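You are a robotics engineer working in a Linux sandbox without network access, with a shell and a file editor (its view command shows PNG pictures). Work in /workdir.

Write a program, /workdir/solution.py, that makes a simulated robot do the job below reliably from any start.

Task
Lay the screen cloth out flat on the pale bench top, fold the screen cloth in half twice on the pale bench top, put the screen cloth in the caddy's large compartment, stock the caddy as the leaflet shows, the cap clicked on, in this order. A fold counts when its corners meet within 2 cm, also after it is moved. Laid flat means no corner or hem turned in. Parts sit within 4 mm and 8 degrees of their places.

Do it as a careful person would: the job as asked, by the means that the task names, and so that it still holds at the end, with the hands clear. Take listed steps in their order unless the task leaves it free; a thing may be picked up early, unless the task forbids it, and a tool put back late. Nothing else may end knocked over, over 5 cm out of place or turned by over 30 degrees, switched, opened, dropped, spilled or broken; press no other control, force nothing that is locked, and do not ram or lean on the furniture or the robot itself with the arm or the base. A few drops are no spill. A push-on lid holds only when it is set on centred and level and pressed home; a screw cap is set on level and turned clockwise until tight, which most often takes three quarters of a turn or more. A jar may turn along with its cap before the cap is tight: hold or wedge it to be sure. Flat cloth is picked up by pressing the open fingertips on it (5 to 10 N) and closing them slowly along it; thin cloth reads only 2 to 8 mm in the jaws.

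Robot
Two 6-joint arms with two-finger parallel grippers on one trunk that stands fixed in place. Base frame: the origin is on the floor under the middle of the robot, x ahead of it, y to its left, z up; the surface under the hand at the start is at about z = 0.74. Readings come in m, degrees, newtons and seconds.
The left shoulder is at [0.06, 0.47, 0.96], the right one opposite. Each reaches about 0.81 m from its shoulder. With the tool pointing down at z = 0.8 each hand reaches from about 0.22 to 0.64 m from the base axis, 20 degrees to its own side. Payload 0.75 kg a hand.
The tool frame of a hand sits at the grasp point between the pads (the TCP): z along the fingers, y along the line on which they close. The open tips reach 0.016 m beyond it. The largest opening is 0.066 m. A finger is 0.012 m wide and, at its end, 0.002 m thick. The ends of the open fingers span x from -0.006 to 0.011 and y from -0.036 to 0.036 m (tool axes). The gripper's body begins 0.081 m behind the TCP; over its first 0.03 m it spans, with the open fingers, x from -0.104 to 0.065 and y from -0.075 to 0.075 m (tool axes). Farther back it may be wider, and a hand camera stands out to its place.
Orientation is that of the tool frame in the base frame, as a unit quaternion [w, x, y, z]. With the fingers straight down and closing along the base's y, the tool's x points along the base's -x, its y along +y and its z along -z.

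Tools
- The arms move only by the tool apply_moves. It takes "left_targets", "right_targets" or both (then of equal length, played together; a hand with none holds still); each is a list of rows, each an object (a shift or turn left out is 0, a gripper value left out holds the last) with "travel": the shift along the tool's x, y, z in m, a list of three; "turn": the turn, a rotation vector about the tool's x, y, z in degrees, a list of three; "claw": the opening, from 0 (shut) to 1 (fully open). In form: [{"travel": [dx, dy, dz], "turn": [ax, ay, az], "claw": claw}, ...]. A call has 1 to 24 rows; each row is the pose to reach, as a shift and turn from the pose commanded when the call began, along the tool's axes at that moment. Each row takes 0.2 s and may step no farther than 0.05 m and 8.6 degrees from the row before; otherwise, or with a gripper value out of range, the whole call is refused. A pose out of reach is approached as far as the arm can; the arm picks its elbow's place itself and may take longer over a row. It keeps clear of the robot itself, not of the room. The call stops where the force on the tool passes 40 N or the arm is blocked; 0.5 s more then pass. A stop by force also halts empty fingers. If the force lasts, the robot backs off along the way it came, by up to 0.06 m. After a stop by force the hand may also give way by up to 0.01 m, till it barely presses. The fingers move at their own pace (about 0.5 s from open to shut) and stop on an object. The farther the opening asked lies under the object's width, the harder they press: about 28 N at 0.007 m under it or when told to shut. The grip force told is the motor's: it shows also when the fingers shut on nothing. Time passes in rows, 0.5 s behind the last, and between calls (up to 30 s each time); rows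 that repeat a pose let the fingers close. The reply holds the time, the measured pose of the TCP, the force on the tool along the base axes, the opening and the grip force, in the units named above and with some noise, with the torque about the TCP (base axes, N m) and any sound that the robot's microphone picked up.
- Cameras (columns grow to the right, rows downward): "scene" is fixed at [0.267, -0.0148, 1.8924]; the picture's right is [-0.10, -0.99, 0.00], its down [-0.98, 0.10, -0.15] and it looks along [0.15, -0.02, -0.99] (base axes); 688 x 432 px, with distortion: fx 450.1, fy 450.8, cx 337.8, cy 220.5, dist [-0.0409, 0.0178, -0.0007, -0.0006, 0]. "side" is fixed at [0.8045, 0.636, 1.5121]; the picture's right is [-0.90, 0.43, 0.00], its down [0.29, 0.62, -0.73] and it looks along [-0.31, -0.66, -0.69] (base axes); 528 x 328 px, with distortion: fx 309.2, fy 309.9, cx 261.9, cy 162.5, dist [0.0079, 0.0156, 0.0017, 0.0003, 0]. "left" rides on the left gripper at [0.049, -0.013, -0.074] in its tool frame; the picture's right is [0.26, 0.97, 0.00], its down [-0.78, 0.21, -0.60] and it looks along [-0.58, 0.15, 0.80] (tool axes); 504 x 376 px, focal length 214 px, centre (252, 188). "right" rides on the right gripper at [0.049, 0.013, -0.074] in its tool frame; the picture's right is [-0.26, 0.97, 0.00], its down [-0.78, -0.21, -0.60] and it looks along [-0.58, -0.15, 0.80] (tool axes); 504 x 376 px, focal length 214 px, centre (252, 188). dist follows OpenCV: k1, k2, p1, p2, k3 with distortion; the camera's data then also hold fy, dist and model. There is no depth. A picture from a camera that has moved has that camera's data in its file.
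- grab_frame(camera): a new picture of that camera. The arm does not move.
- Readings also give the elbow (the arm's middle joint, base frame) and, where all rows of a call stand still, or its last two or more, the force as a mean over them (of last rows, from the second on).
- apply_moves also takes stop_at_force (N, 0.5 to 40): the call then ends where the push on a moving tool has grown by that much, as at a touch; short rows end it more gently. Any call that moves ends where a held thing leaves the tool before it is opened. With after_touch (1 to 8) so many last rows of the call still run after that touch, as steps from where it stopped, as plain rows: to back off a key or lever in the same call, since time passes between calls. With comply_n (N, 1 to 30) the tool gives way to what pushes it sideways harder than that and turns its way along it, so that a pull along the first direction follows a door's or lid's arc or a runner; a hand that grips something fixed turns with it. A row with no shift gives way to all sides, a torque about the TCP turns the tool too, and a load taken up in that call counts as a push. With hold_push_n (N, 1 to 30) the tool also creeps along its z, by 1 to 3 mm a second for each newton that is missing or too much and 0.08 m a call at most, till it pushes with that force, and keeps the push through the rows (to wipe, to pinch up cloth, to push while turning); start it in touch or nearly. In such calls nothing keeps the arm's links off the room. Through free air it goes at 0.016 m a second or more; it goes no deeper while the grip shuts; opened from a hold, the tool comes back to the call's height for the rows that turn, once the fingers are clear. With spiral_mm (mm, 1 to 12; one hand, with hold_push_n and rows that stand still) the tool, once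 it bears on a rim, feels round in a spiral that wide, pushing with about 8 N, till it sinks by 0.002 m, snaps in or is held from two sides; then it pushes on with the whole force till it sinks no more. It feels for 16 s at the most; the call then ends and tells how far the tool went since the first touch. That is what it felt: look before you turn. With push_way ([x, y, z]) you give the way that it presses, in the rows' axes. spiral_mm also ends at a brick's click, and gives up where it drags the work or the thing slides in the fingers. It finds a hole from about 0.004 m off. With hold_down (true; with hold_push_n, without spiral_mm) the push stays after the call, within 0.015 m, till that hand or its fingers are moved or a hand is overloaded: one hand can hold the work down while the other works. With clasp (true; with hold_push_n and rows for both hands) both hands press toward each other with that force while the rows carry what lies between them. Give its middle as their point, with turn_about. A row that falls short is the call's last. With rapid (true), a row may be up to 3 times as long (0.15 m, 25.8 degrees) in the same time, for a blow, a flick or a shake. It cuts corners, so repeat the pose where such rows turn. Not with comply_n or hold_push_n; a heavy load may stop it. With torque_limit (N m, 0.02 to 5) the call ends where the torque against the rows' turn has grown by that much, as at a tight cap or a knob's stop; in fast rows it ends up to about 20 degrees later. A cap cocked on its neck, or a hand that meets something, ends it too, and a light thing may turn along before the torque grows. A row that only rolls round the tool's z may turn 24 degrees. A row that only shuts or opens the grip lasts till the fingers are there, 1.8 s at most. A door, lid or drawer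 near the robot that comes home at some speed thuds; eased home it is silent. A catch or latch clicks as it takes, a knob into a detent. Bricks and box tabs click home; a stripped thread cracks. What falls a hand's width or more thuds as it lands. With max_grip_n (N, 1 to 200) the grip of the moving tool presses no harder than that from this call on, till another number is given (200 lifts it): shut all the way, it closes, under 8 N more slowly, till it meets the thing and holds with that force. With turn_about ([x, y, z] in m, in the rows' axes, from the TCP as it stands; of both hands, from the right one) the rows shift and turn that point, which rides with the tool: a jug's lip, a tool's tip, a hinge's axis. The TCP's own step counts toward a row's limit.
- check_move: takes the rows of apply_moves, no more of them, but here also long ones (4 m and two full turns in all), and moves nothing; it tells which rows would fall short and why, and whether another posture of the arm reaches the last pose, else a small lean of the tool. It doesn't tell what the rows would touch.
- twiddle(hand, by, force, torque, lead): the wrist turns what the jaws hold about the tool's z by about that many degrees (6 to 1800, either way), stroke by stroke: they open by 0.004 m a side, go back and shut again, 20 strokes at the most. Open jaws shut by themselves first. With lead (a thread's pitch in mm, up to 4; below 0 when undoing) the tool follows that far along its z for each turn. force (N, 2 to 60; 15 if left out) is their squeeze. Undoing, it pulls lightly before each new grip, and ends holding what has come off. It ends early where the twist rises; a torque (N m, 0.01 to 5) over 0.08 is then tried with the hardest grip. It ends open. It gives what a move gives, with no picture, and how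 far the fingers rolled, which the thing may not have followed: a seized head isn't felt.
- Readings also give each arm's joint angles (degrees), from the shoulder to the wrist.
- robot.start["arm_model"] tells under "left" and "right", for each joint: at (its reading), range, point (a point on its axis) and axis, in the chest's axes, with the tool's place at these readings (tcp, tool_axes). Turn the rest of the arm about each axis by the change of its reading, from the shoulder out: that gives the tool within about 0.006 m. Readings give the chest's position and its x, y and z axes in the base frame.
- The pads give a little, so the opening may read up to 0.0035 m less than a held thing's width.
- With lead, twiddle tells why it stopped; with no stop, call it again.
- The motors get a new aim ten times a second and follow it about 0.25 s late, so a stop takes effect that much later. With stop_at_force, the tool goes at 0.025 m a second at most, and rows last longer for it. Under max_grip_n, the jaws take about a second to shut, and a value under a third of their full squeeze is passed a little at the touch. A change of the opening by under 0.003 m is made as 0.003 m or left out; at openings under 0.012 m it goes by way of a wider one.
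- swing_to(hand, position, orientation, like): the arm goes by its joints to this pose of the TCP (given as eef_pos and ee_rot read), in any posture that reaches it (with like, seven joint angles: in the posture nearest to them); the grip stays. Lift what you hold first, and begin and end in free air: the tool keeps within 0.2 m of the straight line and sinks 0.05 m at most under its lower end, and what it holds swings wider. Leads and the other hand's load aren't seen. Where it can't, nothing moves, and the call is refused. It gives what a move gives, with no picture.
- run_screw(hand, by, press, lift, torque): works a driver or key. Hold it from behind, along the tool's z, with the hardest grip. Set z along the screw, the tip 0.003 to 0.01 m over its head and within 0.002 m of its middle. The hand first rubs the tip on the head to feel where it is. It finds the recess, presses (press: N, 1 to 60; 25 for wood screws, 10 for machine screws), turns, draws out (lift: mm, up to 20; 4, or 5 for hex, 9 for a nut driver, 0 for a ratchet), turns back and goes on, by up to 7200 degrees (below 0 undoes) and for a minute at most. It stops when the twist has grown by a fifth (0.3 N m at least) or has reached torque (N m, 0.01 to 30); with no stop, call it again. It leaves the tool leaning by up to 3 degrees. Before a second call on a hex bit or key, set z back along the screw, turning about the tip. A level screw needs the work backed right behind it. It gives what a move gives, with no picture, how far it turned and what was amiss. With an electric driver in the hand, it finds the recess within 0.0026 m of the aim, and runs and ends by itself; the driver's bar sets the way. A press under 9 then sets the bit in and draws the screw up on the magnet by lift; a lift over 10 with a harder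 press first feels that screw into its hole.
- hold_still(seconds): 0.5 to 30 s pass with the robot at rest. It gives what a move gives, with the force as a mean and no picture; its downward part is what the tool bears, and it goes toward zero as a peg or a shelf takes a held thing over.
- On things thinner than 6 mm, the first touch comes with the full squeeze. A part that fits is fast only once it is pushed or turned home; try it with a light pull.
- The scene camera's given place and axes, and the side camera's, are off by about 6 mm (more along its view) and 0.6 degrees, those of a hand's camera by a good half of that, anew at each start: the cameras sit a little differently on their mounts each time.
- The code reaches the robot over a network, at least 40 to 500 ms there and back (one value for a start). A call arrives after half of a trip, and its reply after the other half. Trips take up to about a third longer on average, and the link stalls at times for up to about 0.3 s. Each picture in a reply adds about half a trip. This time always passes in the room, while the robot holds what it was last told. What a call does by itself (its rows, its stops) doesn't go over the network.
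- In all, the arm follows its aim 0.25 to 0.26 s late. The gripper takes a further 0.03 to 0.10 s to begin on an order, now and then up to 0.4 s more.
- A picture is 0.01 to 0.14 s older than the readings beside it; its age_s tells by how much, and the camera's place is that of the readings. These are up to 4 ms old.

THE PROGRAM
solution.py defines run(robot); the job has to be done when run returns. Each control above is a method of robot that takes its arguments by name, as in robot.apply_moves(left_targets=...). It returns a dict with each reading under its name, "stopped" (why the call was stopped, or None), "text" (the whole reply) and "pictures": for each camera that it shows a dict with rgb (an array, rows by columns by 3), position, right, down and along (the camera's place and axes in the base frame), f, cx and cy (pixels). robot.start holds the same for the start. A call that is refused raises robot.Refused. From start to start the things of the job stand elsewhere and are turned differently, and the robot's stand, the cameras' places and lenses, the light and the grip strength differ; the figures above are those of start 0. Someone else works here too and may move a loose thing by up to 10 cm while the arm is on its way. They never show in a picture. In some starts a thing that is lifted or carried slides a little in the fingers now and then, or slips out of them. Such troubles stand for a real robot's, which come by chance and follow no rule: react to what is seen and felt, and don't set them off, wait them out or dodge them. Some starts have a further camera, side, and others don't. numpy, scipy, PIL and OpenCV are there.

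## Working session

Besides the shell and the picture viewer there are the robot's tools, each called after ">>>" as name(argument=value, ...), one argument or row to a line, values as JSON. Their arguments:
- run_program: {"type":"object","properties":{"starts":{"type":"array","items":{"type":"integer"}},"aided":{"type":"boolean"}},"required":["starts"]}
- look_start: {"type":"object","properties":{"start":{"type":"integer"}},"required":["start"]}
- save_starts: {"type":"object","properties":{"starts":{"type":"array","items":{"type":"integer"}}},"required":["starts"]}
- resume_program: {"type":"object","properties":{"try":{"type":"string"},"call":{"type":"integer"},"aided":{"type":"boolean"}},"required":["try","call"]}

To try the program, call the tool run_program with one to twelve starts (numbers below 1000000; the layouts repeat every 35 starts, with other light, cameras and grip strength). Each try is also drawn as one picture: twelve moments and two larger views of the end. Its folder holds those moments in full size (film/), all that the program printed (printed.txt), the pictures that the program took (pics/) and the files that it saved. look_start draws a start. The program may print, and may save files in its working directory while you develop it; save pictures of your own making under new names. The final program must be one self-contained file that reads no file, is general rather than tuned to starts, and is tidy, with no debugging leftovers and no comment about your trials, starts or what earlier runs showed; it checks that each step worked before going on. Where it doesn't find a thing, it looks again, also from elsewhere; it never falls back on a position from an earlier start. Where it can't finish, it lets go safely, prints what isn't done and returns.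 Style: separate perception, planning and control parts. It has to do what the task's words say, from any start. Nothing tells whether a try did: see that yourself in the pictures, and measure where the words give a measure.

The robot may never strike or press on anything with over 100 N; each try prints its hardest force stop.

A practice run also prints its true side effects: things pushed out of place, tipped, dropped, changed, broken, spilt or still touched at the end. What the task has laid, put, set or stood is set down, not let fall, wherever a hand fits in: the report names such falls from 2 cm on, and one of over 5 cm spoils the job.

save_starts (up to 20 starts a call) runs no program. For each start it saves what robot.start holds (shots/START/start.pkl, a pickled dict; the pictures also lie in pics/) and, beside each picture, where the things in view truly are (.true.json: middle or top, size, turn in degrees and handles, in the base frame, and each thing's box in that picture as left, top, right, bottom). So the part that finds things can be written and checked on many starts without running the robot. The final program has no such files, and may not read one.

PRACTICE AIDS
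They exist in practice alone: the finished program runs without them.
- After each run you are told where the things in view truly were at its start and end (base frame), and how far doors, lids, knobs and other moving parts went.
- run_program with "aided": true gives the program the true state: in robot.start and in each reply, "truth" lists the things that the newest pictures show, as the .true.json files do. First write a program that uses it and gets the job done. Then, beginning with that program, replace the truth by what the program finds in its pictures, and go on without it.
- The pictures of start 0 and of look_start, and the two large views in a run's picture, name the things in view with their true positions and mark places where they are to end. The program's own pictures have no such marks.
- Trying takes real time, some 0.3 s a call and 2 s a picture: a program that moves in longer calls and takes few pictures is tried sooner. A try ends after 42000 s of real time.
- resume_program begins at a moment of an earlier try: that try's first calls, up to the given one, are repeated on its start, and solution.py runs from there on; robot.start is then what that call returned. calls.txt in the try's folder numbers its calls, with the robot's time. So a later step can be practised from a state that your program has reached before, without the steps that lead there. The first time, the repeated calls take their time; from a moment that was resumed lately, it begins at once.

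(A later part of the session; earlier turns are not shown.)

```bash
cd /workdir/dev; rm -f ../view/a.png; cat > y.py <<'E'
# y.py cols scale patterns : jpg sheet
import sys,glob,cv2,numpy as np,re
from PIL import Image
cols=int(sys.argv[1]); s=float(sys.argv[2]); ims=[]
for pat in sys.argv[3:]:
    for f in sorted(glob.glob('/workdir/runs/'+pat),key=lambda f:[int(x) for x in re.findall(r'\d+',f)]):
        im=cv2.resize(np.array(Image.open(f).convert('RGB')),(int(504*s),int(376*s)),interpolation=cv2.INTER_AREA); cv2.putText(im,'/'.join(f.split('/')[-2:])[9:-4],(3,12),0,.45,(0,0,255),1); ims.append(np.pad(im,((0,2),(0,2),(0,0))))
ims+=[ims[0]*0]*(-len(ims)%cols)
Image.fromarray(np.vstack([np.hstack(ims[i:i+cols]) for i in range(0,len(ims),cols)])).save('/workdir/view/a.png')
E
python3 y.py 5 0.7 '103_start*/s*ridge_r.jpg'
```

```text
(no output)
```

View /workdir/view/a.png

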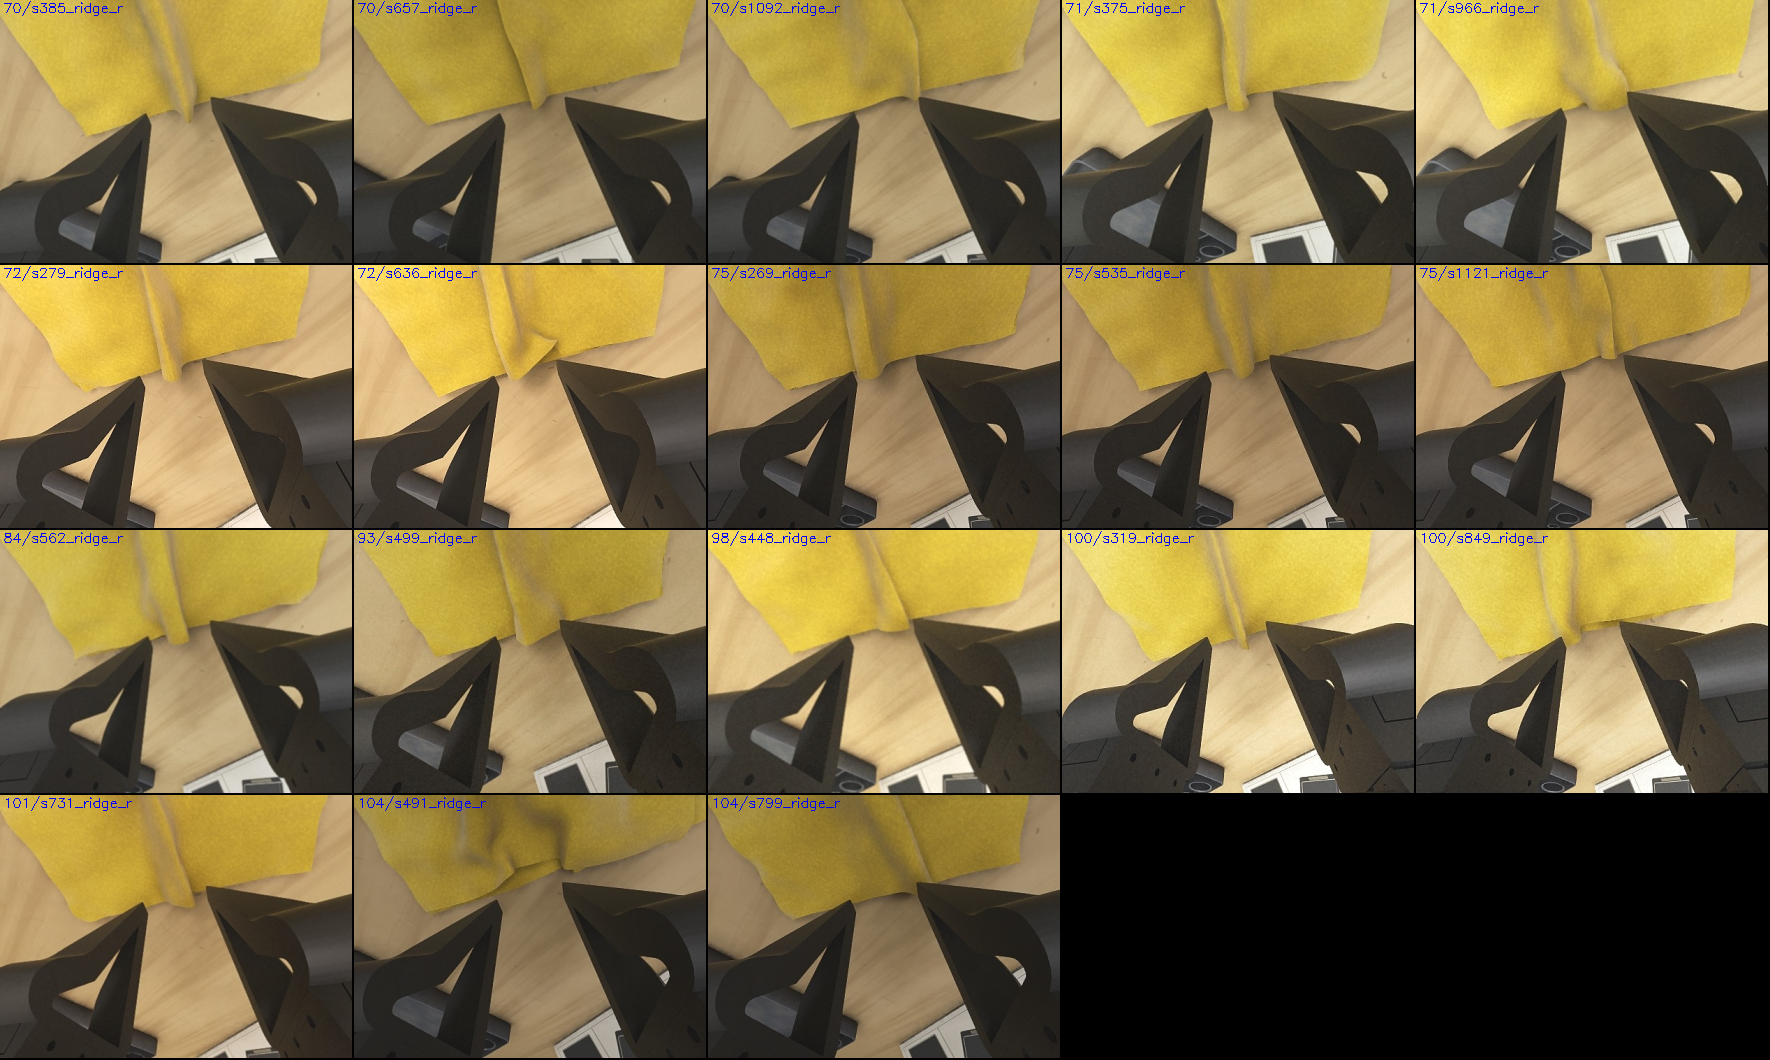

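```bash
cd /workdir/dev; python3 sum6.py 103 v | sed 's/ r-\?[0-9]*([0-9]*)//g'; python3 a44.py 103 2>&1 | tail -26 | cut -c1-200
```

```text
70 | #0:28 X29 St73 St72 Sa82 St89 Da71 p92/7 p92/8 p94/6 #10:p95/6 p94/6 k94/5 Dt76 p95/9 p97/7 p100/6F 100/6F FLAT@750 50 F1+6 26 F2+29 #20:26 26 E-24>24 26 26 26 E-24>24>24 26 19 19 E-24>22>22 19 X19 #30:1:45 Sa40 1:33 X36 St39 Sa75 Dt75 p96/5 p96/5F 96/6F FLAT@1367 #40:48 F1+10 27 F2+28 XE(rs have not caught the cloth) 27 XE(rs have not caught the cloth) 27 X27 1:35 Sa45 St92/10 Da77 p92/4 #50:p94/4 p91/4 p93/3 p94/4 p94/2 Dt74 p88 p90 p89 p90/7 #60:p94/5 Flip74 Da74 p92/3 p96/6F p97/8F p97/7 k97/16 Dt81 p95/8 #70:p99/5F 99/6F FLAT@2377 49 F1+3 XF2(rs have not caught the cloth) 41
71 | #0:22 1:40 Sa50 St94/4 p95/4 Da74 p88 p95/3 p95/3 p96/3 #10:Flip77 Dt74 p92/3 p95/4F p97/5F 97/5F FLAT@776 49 F1+5 25 F2+16 25 25 E+15>15 #20:25 C+11 AGAIN@972 25 1:36 Sa77 Dt72 p85 p91/9 p94/6 p96/6F p98/6F #30:98/5F FLAT@1298 48 F1-9 48 Dt30 Sa80 Dt71 p89 p90 p93/11 p94/8 #40:p93/11 p95/12 k94/20 Da69 p82 p87 p91/9 p94/11 p94/12 p95/9 #50:k95/12 Flip79 Dt74 p90 p95/9 p96/12 p98/11 k97/7F k97/9 97/10 FLAT@2259 #60:50 F1+8 26 F2+22 26 26 E+23>23 25 C+18
72 | #0:26 1:30 Sa40 St83 Da75 p92/6 p96/7F k96/7F 96/7F FLAT@557 48 F1+9 #10:25 F2+19 26 26 E+16>16 25 C+9 AGAIN@752 25 1:48 Sa56 Sa45 St90 Da68 #20:p86 p90/7 p90/10 p98/7F k97/6F K96/6 Flip78 Dt73 p95/4 p97/4F #30:p97/5F p97/5F p98/4F 98/5F FLAT@1453 50 F1+9 26 F2-52 26 1:25 1:26 St36 #40:Sa47 St84 Da70 p90/14 p94/18 p95/20 p97/19 k96/15 k96/19 Flip77 #50:Dt76 p94/20 p96/19 p95/17 p96/17 p97/14 p99/14 k97/22
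75 | #0:18 1:40 St45 X45 Sa93/14 X92/11 Dt72 p88 p93/5 p97/5 #10:p98/6F 98/6F FLAT@499 50 F1+4 28 F2-35 28 1:35 Sa29 St85 Da72 p80 #20:p93/9 p91/13 p95/12 p96/7F p94/6 Dt74 p86 p96/6F p97/5F p97/6F #30:97/5F FLAT@1098 50 F1+7 29 F2-95 29 1:46 St43 Sa94/19 Dt74 p87 p96/12 #40:p98/12 k98/7F k98/6F K98/6F K98/6F Flip80 Da74 p93/3 p95/4 p98/4 #50:Dt78 p90/3 p96/4 p98/5 98/5 FLAT@1883 49 F1-24 49 Da65 p89 p95/4 #60:p98/4F p98/4F K98/8F 98/8F FLAT@2140 50 F1-35 50 Da32 Sa54 St95/7 p96/7 #70:p97/7 p98/6F 98/5F FLAT@2445 50 F1+6 32 F2-187 32
80 | #0:23 1:49 X50 X51 X52 X53 X53 X55 X55 X56 #10:1:39 Sa44 1:28 St39 Sa44 St83 Da72 p88 p89 p91/22 #20:p92/22 p97/24 p96/21 k96/7 k96/11 Da72 p94/9 p94/21 p95/20 p96/20 #30:p95/22 k95/10 k95/8 Flip77 Da73 p93/8 p94/27 p96/29 p98/28 k96/8 #40:k96/16 Dt76 p90 p90 p91/26 p92/19 p96/25 k94/13 k95/20 k94/18 #50:Flip77 X74 Dt75 p86 p85 p87 p89 p89 p89 Da74 #60:p90/8 p91/10 p92/9 p92/10 p98/13 p98/14 k96/12 k96/15 Dt75 p84 #70:p94/18 p96/16 p96/16 p98/16 sl97/16 k97/16 k98/16
84 | #0:32 St54 Sa43 St44 Sa43 St38 Sa45 X44 St72 Da73 #10:p94/16 p95/16 p96/16 p96/18 p96/16 k96/16 k96/18 k96/6F Dt78 p93/8 #20:p96/7 p99/6F k98/10 Da77 p93/7 p94/6 p98/6F p97/8 k97/6F 97/7F FLAT@1272 #30:50 F1+19 26 F2-38 26 1:49 X50 Dt59 p79 p81 p83 p84 #40:p85 p86 Da73 p90/5 p92/7 p98/6F k97/10 Flip78 Dt77 p93/7 #50:p94/9 p96/10 p99/12 k98/18 k98/17 Flip76 Da75 p93/6 p93/6 p96/6 #60:Dt77 p94/10 p96/10 k96/6 k96/7
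88 | #0:29 1:22 1:33 Sa41 X40 X41 St63 X64 St70 Sa83 #10:Dt65 p75 p89 p91/19 p91/19 p89 p88 Dt74 p86 p93/18 #20:p95/19 p94/19 p96/18 p96/19 k95/17 k95/18 Da73 p76 p89 p89 #30:p91/18 p91/15 p91/15 Dt74 p83 p89 p92/19 p93/18 p96/16 p94/18 #40:k93/23 k94/21 Flip76 Da72 p87 p92/17 p96/14 p98/14 k98/8F k98/6F #50:K97/6F K97/6F Flip84 Dt81 p89 p95/11 p97/13 k96/20 Flip75 Da75 #60:p82 p92/15 p96/13 p96/12 p97/10 k97/9 k95/8F
93 | #0:26 1:29 St29 Sa41 St69 X70 St90 Dt74 p92/12 p94/22 #10:p96/22 X96/20 Da76 p89 p96/19 p97/19 p99/18 k99/17 k98/18 Flip79 #20:Dt75 p91/19 p95/17 p100/20 k99/19 k100/10 k100/9 100/10 FLAT@1032 51 F1+17 26 F2+21 #30:26 26 E+18>18 26 C+12 ALL STOCKED@1612 26
98 | #0:24 1:32 Sa45 St95/13 Da75 p94/12 p96/13 p98/13 p99/14 k98/15 #10:Flip75 Dt75 p89 p96/16 p97/14 k98/8F k98/13 Flip80 Da75 p96/12 #20:p97/16 k97/2F 97/3F FLAT@934 49 F1+8 25 F2+26 26 26 E+19>19 25 C+12 AGAIN@1111 25 1:32 #30:St43 Sa43 Sa34 1:25 Sa39 1:26 Sa43 St40 Sa44 St43 #40:Sa42 St68 X69 X16 1:38 Sa42 Sa30 Sa27 1:29 Sa49 #50:1:31 Sa36 1:31 1:29 Sa39
100 | #0:32 X32 X31 1:27 Sa45 St43 Sa93/10 Dt72 p94/6 p96/5 #10:p98/6F 98/5 FLAT@626 50 F1+8 25 F2+13 26 26 E+14>14 25 C+10 AGAIN@814 25 1:42 Sa48 #20:X49 St82 Da70 p95/15 p96/10 p97/14 p100/12 k99/14 k99/20 X93/17 #30:Flip71 Dt76 p97/13 p98/13 k99/10 k99/11 k99/16 Flip79 Da74 p91/8 #40:p94/8F p92/13 p97/11 k97/14 k96/13 k96/13 Flip80 Dt76 p92/12 p94/8 #50:p100/9 k99/9 99/10 FLAT@1912 51 F1+12 XF2(rs have not caught the cloth) 43 Sa93/12 Dt74 p96/17 p96/14 p98/12 #60:k97/12 k97/19 k98/15 k98/15 Flip78
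101 | #0:X33 1:31 St57 Sa88 Dt77 p95/10 p95/9 p97/8F k98/8F k98/5F #10:K99/6F K97/6F 98/6 FLAT@633 X98/7F p99/5F p99/6F k99/18 Da74 p92/13 p94/10 #20:X94/8 Dt76 p96/12 p95/13 p97/12 p98/11 k98/13 k98/13 Flip79 Da76 #30:p82 p94/18 p97/19 p96/15 p97/18 k96/18 k96/18 k97/18 k97/17 Flip76 #40:Dt76 p88 p94/6F p96/6F p97/6F p98/6F 98/6F FLAT@1548 50 F1+12 25 F2+21 25 #50:K26 26 E+19>17 25 C+12 ALL STOCKED@2209 X25
104 | #0:X33 1:43 Sa67 St80 Da74 p81 p93/7 p98/6F K98/6F K98/6F #10:Flip80 Da73 p93/4 p95/6 p97/6 p98/5F 98/5F FLAT@1045 50 F1+14 XF2(rs have not caught the cloth) 44 X17 #20:1:26 Sa45 St88 Dt75 p87 p94/8 p100/8F k98/9 k99/15 Flip80 #30:Da75 p94/9 p95/11 p96/10 p97/11 k98/7F k98/6F 98/6F FLAT@1826 49 F1+13 XF2(rs have not caught the cloth) 40 #40:Sa42 St51 Dt57 p57 p59 p60 p60 p60 p63 Dt40 #50:Dt32
103_70 T  3 | v 147 144 144 144 | in  -3   1  -1   1 | z   2   2   1   2 | miss   3   6   1   3 | d   1   3   2 ;  -1   2   1 | out 145 147 295 296 dg 331 miss   5
103_75 T  4 | v 135 154 141 149 | in   7  -6   6  -4 | z   1   4   2   1 | miss   6   2   1   5 | d   2   0   2 ;   2   3   3 | out 145 147 293 298 dg 332 miss   5
103_71 T  4 | v 145 143 151 138 | in  -4   4  -9   2 | z   4   1   2   1 | miss   5   3   1   2 | d  -1   4   0 ;  -1   4   2 | out 143 143 291 297 dg 331 miss   3
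103_70 T  6 | v 150 145 145 141 | in  -2   0  -5   4 | z   1   1   1   2 | miss   3   6   0   5 | d   0  -6   2 ;  -3  -1   4 | out 147 148 295 297 dg 333 miss   6
103_75 T  6 | v 135 148 141 149 | in   4  -3   6  -2 | z   4   1   1   7 | miss   1   6   3   3 | d   3   3   5 ;  -1  -3   4 | out 149 150 296 297 dg 332 miss   7
103_75 T  6 | v 129 158 135 149 | in   7  -5   8  -3 | z   8   1   1   8 | miss   6   5   4   2 | d   4   4   0 ;   6   0   3 | out 144 147 293 299 dg 332 miss   5
103_100T  7 | v 135 152 134 149 | in   9   0   4  -9 | z   2   5  10   2 | miss   5   4   5   2 | d  -6   2   4 ;  -1  -1   3 | out 144 149 291 301 dg 332 miss   6
103_71 T  7 | v 148 140 150 140 | in  -3   5   0   0 | z   1   2   5   3 | miss   5   3  10   1 | d  -4   4   3 ;   3   6   4 | out 141 148 295 296 dg 330 miss   4
103_98 T  8 | v 143 141 145 140 | in  -2  -4   2   0 | z   1   1   5   4 | miss   3   1   2   1 | d  -6   2   4 ;  -6  -2   5 | out 145 146 293 298 dg 332 miss   5
103_72 T  8 | v 147 146 148 143 | in  -3   1  -5   2 | z   5   3   3   4 | miss   3   2   2   4 | d  -2   5   3 ;  -1   3   8 | out 144 146 297 297 dg 331 miss   6
103_72 T  8 | v 147 142 145 138 | in  -2  -2  -8   3 | z   3   1   3   2 | miss   4   3  -1   7 | d  -4   2   3 ;  -4   7   4 | out 142 148 293 295 dg 328 miss   7
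103_71 F  9 | v 154 143 154 139 | in  -4   4  -7  -1 | z   4   3   3   6 | miss   5   3   3   0 | d   1   2   3 ;   4   7   5 | out 129 149 293 295 dg 325 miss   4
103_70 T 10 | v 140 147 139 142 | in  -1  -4  -1   3 | z   9   5   6   3 | miss   6   1   2   5 | d  -1   5   4 ;  -3   9   5 | out 142 143 291 298 dg 329 miss   7
103_101T 11 | v 137 150 138 145 | in   4  -2   1   2 | z   6   7   1   4 | miss   6   5   3   5 | d   0   6  10 ;  -3  -1   3 | out 143 144 295 297 dg 331 miss   6
103_100T 11 | v 136 152 140 149 | in  14  -4   4  -2 | z   4   1   1   7 | miss  10   2   5   6 | d  -2   6  10 ;  -4   1   5 | out 145 147 298 299 dg 333 miss   4
103_104T 12 | v 140 146 149 138 | in   1   4   0  -1 | z   4   7   2   1 | miss   6   5   4   2 | d  -3   3  12 ;  -2  -1   2 | out 144 147 291 293 dg 328 miss   6
103_104T 13 | v 144 142 147 141 | in  -2   1  -3   1 | z   1   1   2   2 | miss   5   3   2   4 | d   7  12  -3 ;   6  -2   2 | out 140 148 296 300 dg 334 miss   9
103_93 T 17 | v 135 157 140 150 | in   7   1   1   0 | z   1   1   7  11 | miss   3  10   0   6 | d   3   2   1 ;  -4  -4  16 | out 150 150 296 297 dg 335 miss   7
103_84 T 19 | v 138 141 142 142 | in   3   0   2   3 | z   9   6  14  12 | miss   7   3   5   2 | d   9   1   4 ;   2  -6  18 | out 141 145 296 296 dg 331 miss   5
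103_75 F 24 | v 126 156 134 153 | in   1  -4   8  -3 | z   1   6  10   5 | miss   3   5   3   3 | d   7  22   6 ;   5   5   3 | out 139 142 296 301 dg 335 miss  12
103_75 F 35 | v 131 151 134 152 | in   4   0   7  -3 | z   1   6   8   6 | miss   3   8   3   3 | d  14  32   7 ;   7  10   2 | out 140 148 293 302 dg 336 miss  14
```

```bash
cd /workdir; wc -l src/*.py; ls dev | head -150; ls runs | tail -30
```

```text
    28 src/00_head.py
   289 src/10_geometry.py
    76 src/20_percept_base.py
   200 src/21_calibration.py
   196 src/22_cloth_view.py
   339 src/23_things_view.py
   158 src/24_bench.py
    84 src/30_plan_base.py
   211 src/31_plan_hands.py
   209 src/32_plan_parts.py
   267 src/33_plan_cloth.py
   138 src/34_plan_folds.py
   273 src/50_control.py
   161 src/51_cloth_skills.py
   221 src/52_part_skills.py
    35 src/60_setup.py
   168 src/62_part_jobs.py
   238 src/63_cloth_jobs.py
    83 src/64_fold_jobs.py
    42 src/70_run.py
  3416 total
a1.py
a10.py
a11.py
a12.py
a13.py
a14.py
a15.py
a16.py
a17.py
a18.py
a19.py
a2.py
a20.py
a21.py
a22.py
a23.py
a24.py
a25.py
a26.py
a27.py
a28.py
a29.py
a3.py
a30.py
a31.py
a32.py
a33.py
a34.py
a35.py
a36.py
a37.py
a38.py
a39.py
a4.py
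a40.py
a41.py
a42.py
a43.py
a44.py
a45.py
a46.py
a47.py
a48.py
a5.py
a50.py
a51.py
a52.py
a6.py
a7.py
a8.py
a9.py
build.py
c1.py
cal.py
calviews.py
count
d10.py
d11.py
d12.py
d13.py
d9.py
d_.py
data.py
dbg.py
dry.py
e1.py
e10.py
e11.py
e12.py
e13.py
e14.py
e15.py
e16.py
e17.py
e18.py
e19.py
e2.py
e20.py
e3.py
e30.py
e31.py
e32.py
e33.py
e34.py
e4.py
e40.py
e41.py
e5.py
e6.py
e7.py
e8.py
e9.py
ed.py
eg.py
eh.py
f.sh
f0.txt
f12.txt
f2.py
f2rows.pkl
fake.py
fing.py
fit.py
kd.py
kin.py
lag.py
lay.py
lg.sh
lib.py
lib_old.py
m1.py
m2.py
m3.py
m4.py
m5.py
prof.py
r.sh
r0.txt
r12.txt
reg.py
reg0.pkl
reg12.pkl
show.py
show2.py
src_051
src_053
src_054
src_055
src_065
src_066
sum4.py
sum5.py
sum6.py
t1.py
t10.py
t11.py
t12.py
t13.py
t14.py
t15.py
t16.py
t17.py
t18.py
t19.py
t2.py
t20.py
t21.py
t22.py
t23.py
t24.py
085_start43
086_start43
087_start43
088_start43
089_start43
090_start43
091_start43
092_start43
093_start43
094_start43
095_start43
096_start43
097_start43
098_start43
099_start43
100_start43
101_start43
102_start43
103_start100
103_start101
103_start104
103_start70
103_start71
103_start72
103_start75
103_start80
103_start84
103_start88
103_start93
103_start98
```

```bash
cd /workdir; cat src/63_cloth_jobs.py
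```

```text
# ======================================================================================
# The job: the cloth
# ======================================================================================

FLAT_RISE, FOLDED_RISE = 0.0065, 0.0155       # how far the corner that ends on top may stand up


def hang_up(rig, bench, grips):
    """Lift the cloth by two pinches and pull it taut. Give the bar's key, the hands' twists and the ways to lay it down:
    it has to trail on the side of the hands on which it lay, or else the hem between them would be turned in."""
    paths, key = raising_bar(rig.errors, bench, grips)
    start, twists = bar_between(grips)
    beyond = (bench.cloth.middle - start[:2]) @ direction(start[3] + 90)
    pinch(rig, grips)
    follow(rig, paths)
    key = stretch(rig, key, twists)
    clog('hang')  #D
    return key, twists, TOWARDS if key[4] < 0.33 and beyond > 0 else AWAY


def needed(plan):
    if plan is None:
        raise Mishap("the hands have no way to do that with the cloth")
    return plan


def stretch_and_lay(rig, bench, grips):
    """Hang the cloth up by two tips and lay it down; give the places where it was let go."""
    key, twists, ways = hang_up(rig, bench, grips)
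    hang = 0.26 if abs(key[4] - HEM_GAP) < 0.03 else 0.21 if key[4] > 0.33 else 0.29
    follow(rig, needed(plan_bar_lay(rig.errors, bench, key, twists, Trail(paying_out(hang), sheet_shape(key[4], hang), ways)))[0])
    log('DID shallow', 'towards' if ways is TOWARDS else 'away', 'gap %.0f' % (1000 * key[4]))  #D
    return release(rig, SIDES)


def lay_smoothly(rig, bench, grips, last_held, turn_over):
    """Hang the cloth up by two pinches well inside a hem, and lay it down so that the flap beyond them falls outwards;
    or lay it down the other way, on its face."""
    hidden = np.clip(CLOTH_SIDE * (1 - bench.cloth.share), 0, 0.05)
    held_before = (cdist([grip.place for grip in grips.values()], last_held) < 0.09).any(1).all()
    flap, hang = DEEP_INSET - DEEP_OPENING / 2 + (0.6 if held_before else 0.15) * hidden, CLOTH_SIDE - DEEP_INSET - DEEP_OPENING / 2
    key, twists, ways = hang_up(rig, bench, grips)
    if turn_over:
        trail = Trail(paying_out(hang), sheet_shape(key[4], hang), AWAY if ways is TOWARDS else TOWARDS)
    else:
        steps = np.subtract(paying_out(hang, flap + 0.017) + [(0, flap + 0.008)], [0.7 * flap, 0])
        trail = Trail([*steps, (0, 0.008)], sheet_shape(key[4], hang + 0.01, flap + 0.05), ways)
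    follow(rig, needed(plan_bar_lay(rig.errors, bench, key, twists, trail))[0])
    log('DID', 'Flip' if turn_over else 'deep', 'towards' if ways is TOWARDS else 'away', 'gap %.0f flap %.0f' % (1000 * key[4], 1000 * flap))  #D
    return release(rig, SIDES)


def hang_and_lay(rig, grips, paths):
    pinch(rig, grips)
    follow(rig, paths)
    log('DID strip')  #D
    return release(rig, list(grips))


def pull_out_pleats(rig, bench):
    """Pull the cloth taut along its slack lines. A line that does not give ends in a hem that is turned in."""
    in_vain = []
    for _ in range(6):
        before = bench.cloth
        if before.share < 0.55 or not (pull := plan_pull(rig.errors, bench, in_vain)):
            return
        draw_along(rig, *pull[1:])
        log('DID pull', mm(pull[0]))  #D
        look_at_cloth(rig, bench)
        along = unit(pull[0][1] - pull[0][0])
        if bench.cloth.spread(along) < before.spread(along) + 0.0006:
            in_vain.append(pull[0])


def stroke_corners(rig, bench):
    """Stroke each corner that falls short by a little, for as long as that brings it out."""
    in_vain = [bench.cloth.middle]
    for _ in range(8):
        before, corners = bench.cloth, bench.cloth.full_corners()
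        lacks = -before.depth(corners)
        corners = corners[(lacks > 0.0062) & (lacks < 0.03) & (cdist(corners, in_vain).min(1) > 0.1)]
        if before.share < 0.93 or not len(corners):
            return
        if plan := plan_stroke(rig.errors, bench, corners[0]):
            stroke(rig, *plan)
            log('DID k', mm(corners[0]))  #D
            look_at_cloth(rig, bench)
        if bench.cloth.depth(corners[0]) < before.depth(corners[0]) + 0.0025:
            in_vain.append(corners[0])


def measure_rise(rig, bench, way):
    """How far the corner that lies in a direction stands up; 0 if no hand can see it."""
    corner, outward = bench.cloth.corner_towards(way)
    for side, above, below in peeks(rig.errors, bench, corner, outward):
        rig.fetch(side, above, FULL_OPENING)
        rig.move(side, below)
        rise = corner_rise((bench.scene, view := rig.look(side)), bench.floor_at, corner, outward)
        rise = rise_hook(rig, bench, view, corner, outward, rise)  #D
        rig.stow(side)
        if rise is not None:
            return rise
    log('NO PEEK')  #D
    return 0.0


def lay_corner(rig, bench, way, most, strokes):
    """Stroke the corner that lies in a direction while it stands up too far; tell whether it lies down in the end."""
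    while measure_rise(rig, bench, way) > most:
        plan = plan_stroke(rig.errors, bench, bench.cloth.corner_towards(way)[0])
        if not plan or not strokes:
            return False
        stroke(rig, *plan)
        log('DID K')  #D
        look_at_cloth(rig, bench)
        strokes -= 1
    return True


def smooth(rig, bench):
    """Mend what can be mended without lifting the cloth."""
    pull_out_pleats(rig, bench)
    slide_clear(rig, bench)
    stroke_corners(rig, bench)


def slide_clear(rig, bench):
    """Draw a cloth that is all but flat off the bench's edge and off the things beside it."""
    for _ in range(2):
        if bench.cloth.share > 0.9 and not lies_clear(bench) and (slide := plan_slide(rig.errors, bench)):
            draw_along(rig, *slide[1:])
            log('DID slide')  #D
            look_at_cloth(rig, bench)


def lies_clear(bench):
    return room_at(bench, bench.cloth.points).min() > 0.001


def look_at_cloth(rig, bench):
    """See how the cloth lies. If it is not on the bench it may cling to a hand: open each over the bench and look again."""
    clear_room(rig, bench)
    for side in SIDES:
        if bench.cloth is None:
            rig.fetch(side, over_work_area(rig.arms[side].errors, bench, SAFE_Z + 0.15), rig.arms[side].opening)
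            rig.move(side, over_work_area(rig.arms[side].errors, bench, BENCH_Z + 0.07))
            rig.grip({side: FULL_OPENING})
            clear_room(rig, bench)
    if bench.cloth is None:
        raise Trouble("the cloth cannot be found")
    csnap(bench.scene, bench, 'f%d' % next(SNAPS))  #D


@dataclass
class Progress:
    """How the spreading has gone of late."""
    last_held: np.ndarray       # places on the cloth that are not to be taken next
    mishaps: int = 0
    stalls: int = 0             # lays in a row after which the cloth was still doubled
    near_misses: int = 0        # lays in a row after which it was all but flat
    leeway: float = 0.0         # for its corners; it grows when they alone keep falling short

    def note_lay(self, held, cloth):
        self.last_held, self.mishaps = held, 0
        self.stalls = self.stalls + 1 if cloth.share < 0.55 else 0
        self.near_misses = self.near_misses % 2 + (cloth.share > 0.92 and not lies_flat(cloth, self.leeway))
        if lies_flat(cloth, TUCK) and not lies_flat(cloth, self.leeway):
            self.note_curl()

    def note_curl(self):
        self.near_misses, self.leeway = 2, min(self.leeway + CURL / 4, CURL)


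def closed_corners(bench):
    """The corners of a folded cloth's outline that are not corners of the cloth itself."""
    if bench.fold_faces is None:
        return np.zeros((0, 2))
    corners, quartered = bench.cloth.points[bench.cloth.corners()], bench.cloth.share < 0.33
    openness = corners @ direction(heading(bench.fold_faces) + (135 if quartered else 180))
    return corners[np.argsort(openness)[:3 if quartered else 2]]


def spread_once(rig, bench, progress):
    """Lift the cloth and lay it down again, in the best way that it offers; give the places where it was let go.
    If it is all but flat and stays so, a corner is tucked under: then it is turned over, so that the corner can be stroked out."""
    held, turn_over = progress.last_held, progress.near_misses == 2
    if grips := plan_deep_hold(rig.errors, bench, held, progress.mishaps):
        held = lay_smoothly(rig, bench, grips, held, turn_over)
        look_at_cloth(rig, bench)
        if not turn_over:
            smooth(rig, bench)
        return held
    if grips := plan_two_hands(rig.errors, bench, held, 0.007 * (max(progress.stalls - 2, 0) % 4)):
        held = stretch_and_lay(rig, bench, grips)
    elif plan := plan_one_hand(rig.errors, bench, held, progress.mishaps):
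        held = hang_and_lay(rig, *plan)
    elif bench.berth < 0.15:
        bench.berth += 0.06
    else:
        raise Trouble("no hand can get at the cloth")
    look_at_cloth(rig, bench)
    if lies_flat(bench.cloth, TUCK) or bench.cloth.share > 0.88 and bench.cloth.depth(bench.cloth.frame()).min() > -0.011:
        smooth(rig, bench)
    return held


def ready_to_fold(rig, bench, progress):
    """Whether the cloth lies flat where the hands can fold it. The far left corner will end on top, so it must not curl up."""
    lies_well = lambda: lies_flat(bench.cloth, progress.leeway) and lies_clear(bench)
    if not lies_well() or not plan_first_fold(rig.errors, bench):
        return False
    if lay_corner(rig, bench, direction(45), FLAT_RISE + progress.leeway, strokes=2) and lies_well():
        return True
    progress.note_curl()
    return False


def lay_flat(rig, bench, attempts=45):
    """Work on the cloth till it lies flat where the hands can fold it."""
    progress = Progress(closed_corners(bench))
    if bench.cloth.share > 0.8:
        smooth(rig, bench)
    for _ in range(attempts):
        try:
            if ready_to_fold(rig, bench, progress):
                return
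            progress.note_lay(spread_once(rig, bench, progress), bench.cloth)
        except Mishap as mishap:
            log('MISHAP', mishap)  #D
            progress.mishaps += 1
            if progress.mishaps > 2:
                progress.last_held = np.array([arm.pose.tip[:2] for arm in rig.arms.values()])
            put_down_anyhow(rig, bench)
            look_at_cloth(rig, bench)
    if not lies_flat(bench.cloth, CURL):
        raise Trouble("the cloth could not be laid out flat")
```

```bash
cd /workdir; cat src/64_fold_jobs.py src/70_run.py
```

```text
# ======================================================================================
# The job: folding the cloth and putting it in the caddy
# ======================================================================================

def fold_once(rig, bench):
    grips, paths, way = needed(plan_first_fold(rig.errors, bench))
    pinch(rig, grips)
    follow(rig, paths)
    slip_out(rig, SIDES)
    bench.fold_faces = direction(way)


def fold_again(rig, bench):
    first, grips, paths, way = needed(plan_second_fold(rig.errors, bench))
    pinch(rig, {"left": first}, RIDGE_LIFT)
    rig.move("left", grips["left"].above(RIDGE_LIFT), speed=0.06)
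    take_ridge(rig, "right", grips["right"])
    film(rig, "both", ["side"])  #D
    follow(rig, paths)
    slip_out(rig, SIDES)
    bench.fold_faces = direction(way)


def draw_by_spine(rig, bench, stations):
    closing, path = needed(plan_spine_draw(rig.errors["right"], bench, stations, rig.arms["right"].misses))
    scoop(rig, "right", closing)
    follow(rig, {"right": path})
    slip_out(rig, ["right"])
    rig.move("right", rig.arms["right"].goal.shifted(UP * (SAFE_Z - rig.arms["right"].goal.tip[2])))
    bench.fold_faces = direction(bench.caddy.yaw - 90)


def even_out(rig, bench):
    draw_by_spine(rig, bench, UP_TO_CADDY)
    look_at_cloth(rig, bench)
    mid_hook(bench)  #D
    if lies_folded(bench.cloth, 2) and not lay_corner(rig, bench, direction(bench.caddy.yaw + 45), FOLDED_RISE, strokes=2):
        raise Mishap("the top corner stands off the others")


def put_in_caddy(rig, bench):
    draw_by_spine(rig, bench, INTO_CADDY)


def lies_in_caddy(bench, leeway=0.0):
    return lies_folded(bench.cloth, 2, leeway) and bench.compartment().beside(bench.cloth.points).max() < 0.004


CLOTH_STEPS = [     # what is to be done, how, and what shows that it is done
    ("lay the cloth out flat", lay_flat, lambda bench: lies_flat(bench.cloth, CURL)),
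    ("fold it in half", fold_once, lambda bench: lies_folded(bench.cloth, 1)),
    ("fold it in half again", fold_again, lambda bench: lies_folded(bench.cloth, 2, leeway=0.008)),
    ("make its corners meet", even_out, lambda bench: lies_folded(bench.cloth, 2) and lies_clear(bench)),
    ("put it in the caddy", put_in_caddy, lies_in_caddy)]


def put_cloth_away(rig, bench, done):
    """Go through the steps on the cloth, noting them in a list. A step that fails is tried again
    if the cloth still lies as before; otherwise the work on the cloth begins anew."""
    look_at_cloth(rig, bench)
    failures = in_a_row = 0
    while len(done) < len(CLOTH_STEPS):
        name, step, shows = CLOTH_STEPS[len(done)]
        try:
            step(rig, bench)
            look_at_cloth(rig, bench)
            log('STEP', name, shows(bench), mm(bench.cloth.box()))  #D
            if not shows(bench):
                raise Mishap("the cloth does not lie as it should")
            done.append(name)
            in_a_row = 0
            stage_hook(rig, bench, len(done))  #D
        except Mishap as mishap:
            log('MISHAP', name, mishap)  #D
            put_down_anyhow(rig, bench)
            look_at_cloth(rig, bench)
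            failures, in_a_row = failures + 1, in_a_row + 1
            if failures > 16:
                raise Trouble(mishap)
            if done and (in_a_row > 2 or not CLOTH_STEPS[len(done) - 1][2](bench)):
                done.clear()


# ======================================================================================
# The job: from start to end
# ======================================================================================

def still_to_do(bench, done):
    """What is not done, in words."""
    return ([name for name, _, _ in CLOTH_STEPS if name not in done]
            + [f"put the {part.name} in its place" for part in STOCKING_ORDER if not bench or part not in bench.seated])


def wind_down(rig, bench):
    """Set down whatever is still held and take the hands away."""
    try:
        if bench:
            put_down_anyhow(rig, bench)
        rig.stow(*SIDES)
    except Trouble as trouble:
        print(f"The hands could not be taken away: {trouble}.")


def run(robot):
    rig, bench, done = Rig(robot), None, []
    rig = begin(robot)  #D
    try:
        bench = find_bench(rig, get_ready(rig))
        checkpoint(rig, 'ready')  #D
        for part in PARTS:
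            search(rig, bench, part)
        put_cloth_away(rig, bench, done)
        stock_caddy(rig, bench)
        look_at_cloth(rig, bench)
        if not lies_in_caddy(bench, leeway=0.003):
            done.pop()
    except Trouble as trouble:
        log('TROUBLE', traceback.format_exc())  #D
        print(f"Stopped: {trouble}.")
        wind_down(rig, bench)
    left = still_to_do(bench, done)
    log('END', left, 'real %.0f' % (time.time() - T0))  #D
    print(f"Not done: {'; '.join(left)}." if left else "The job is done.")
```

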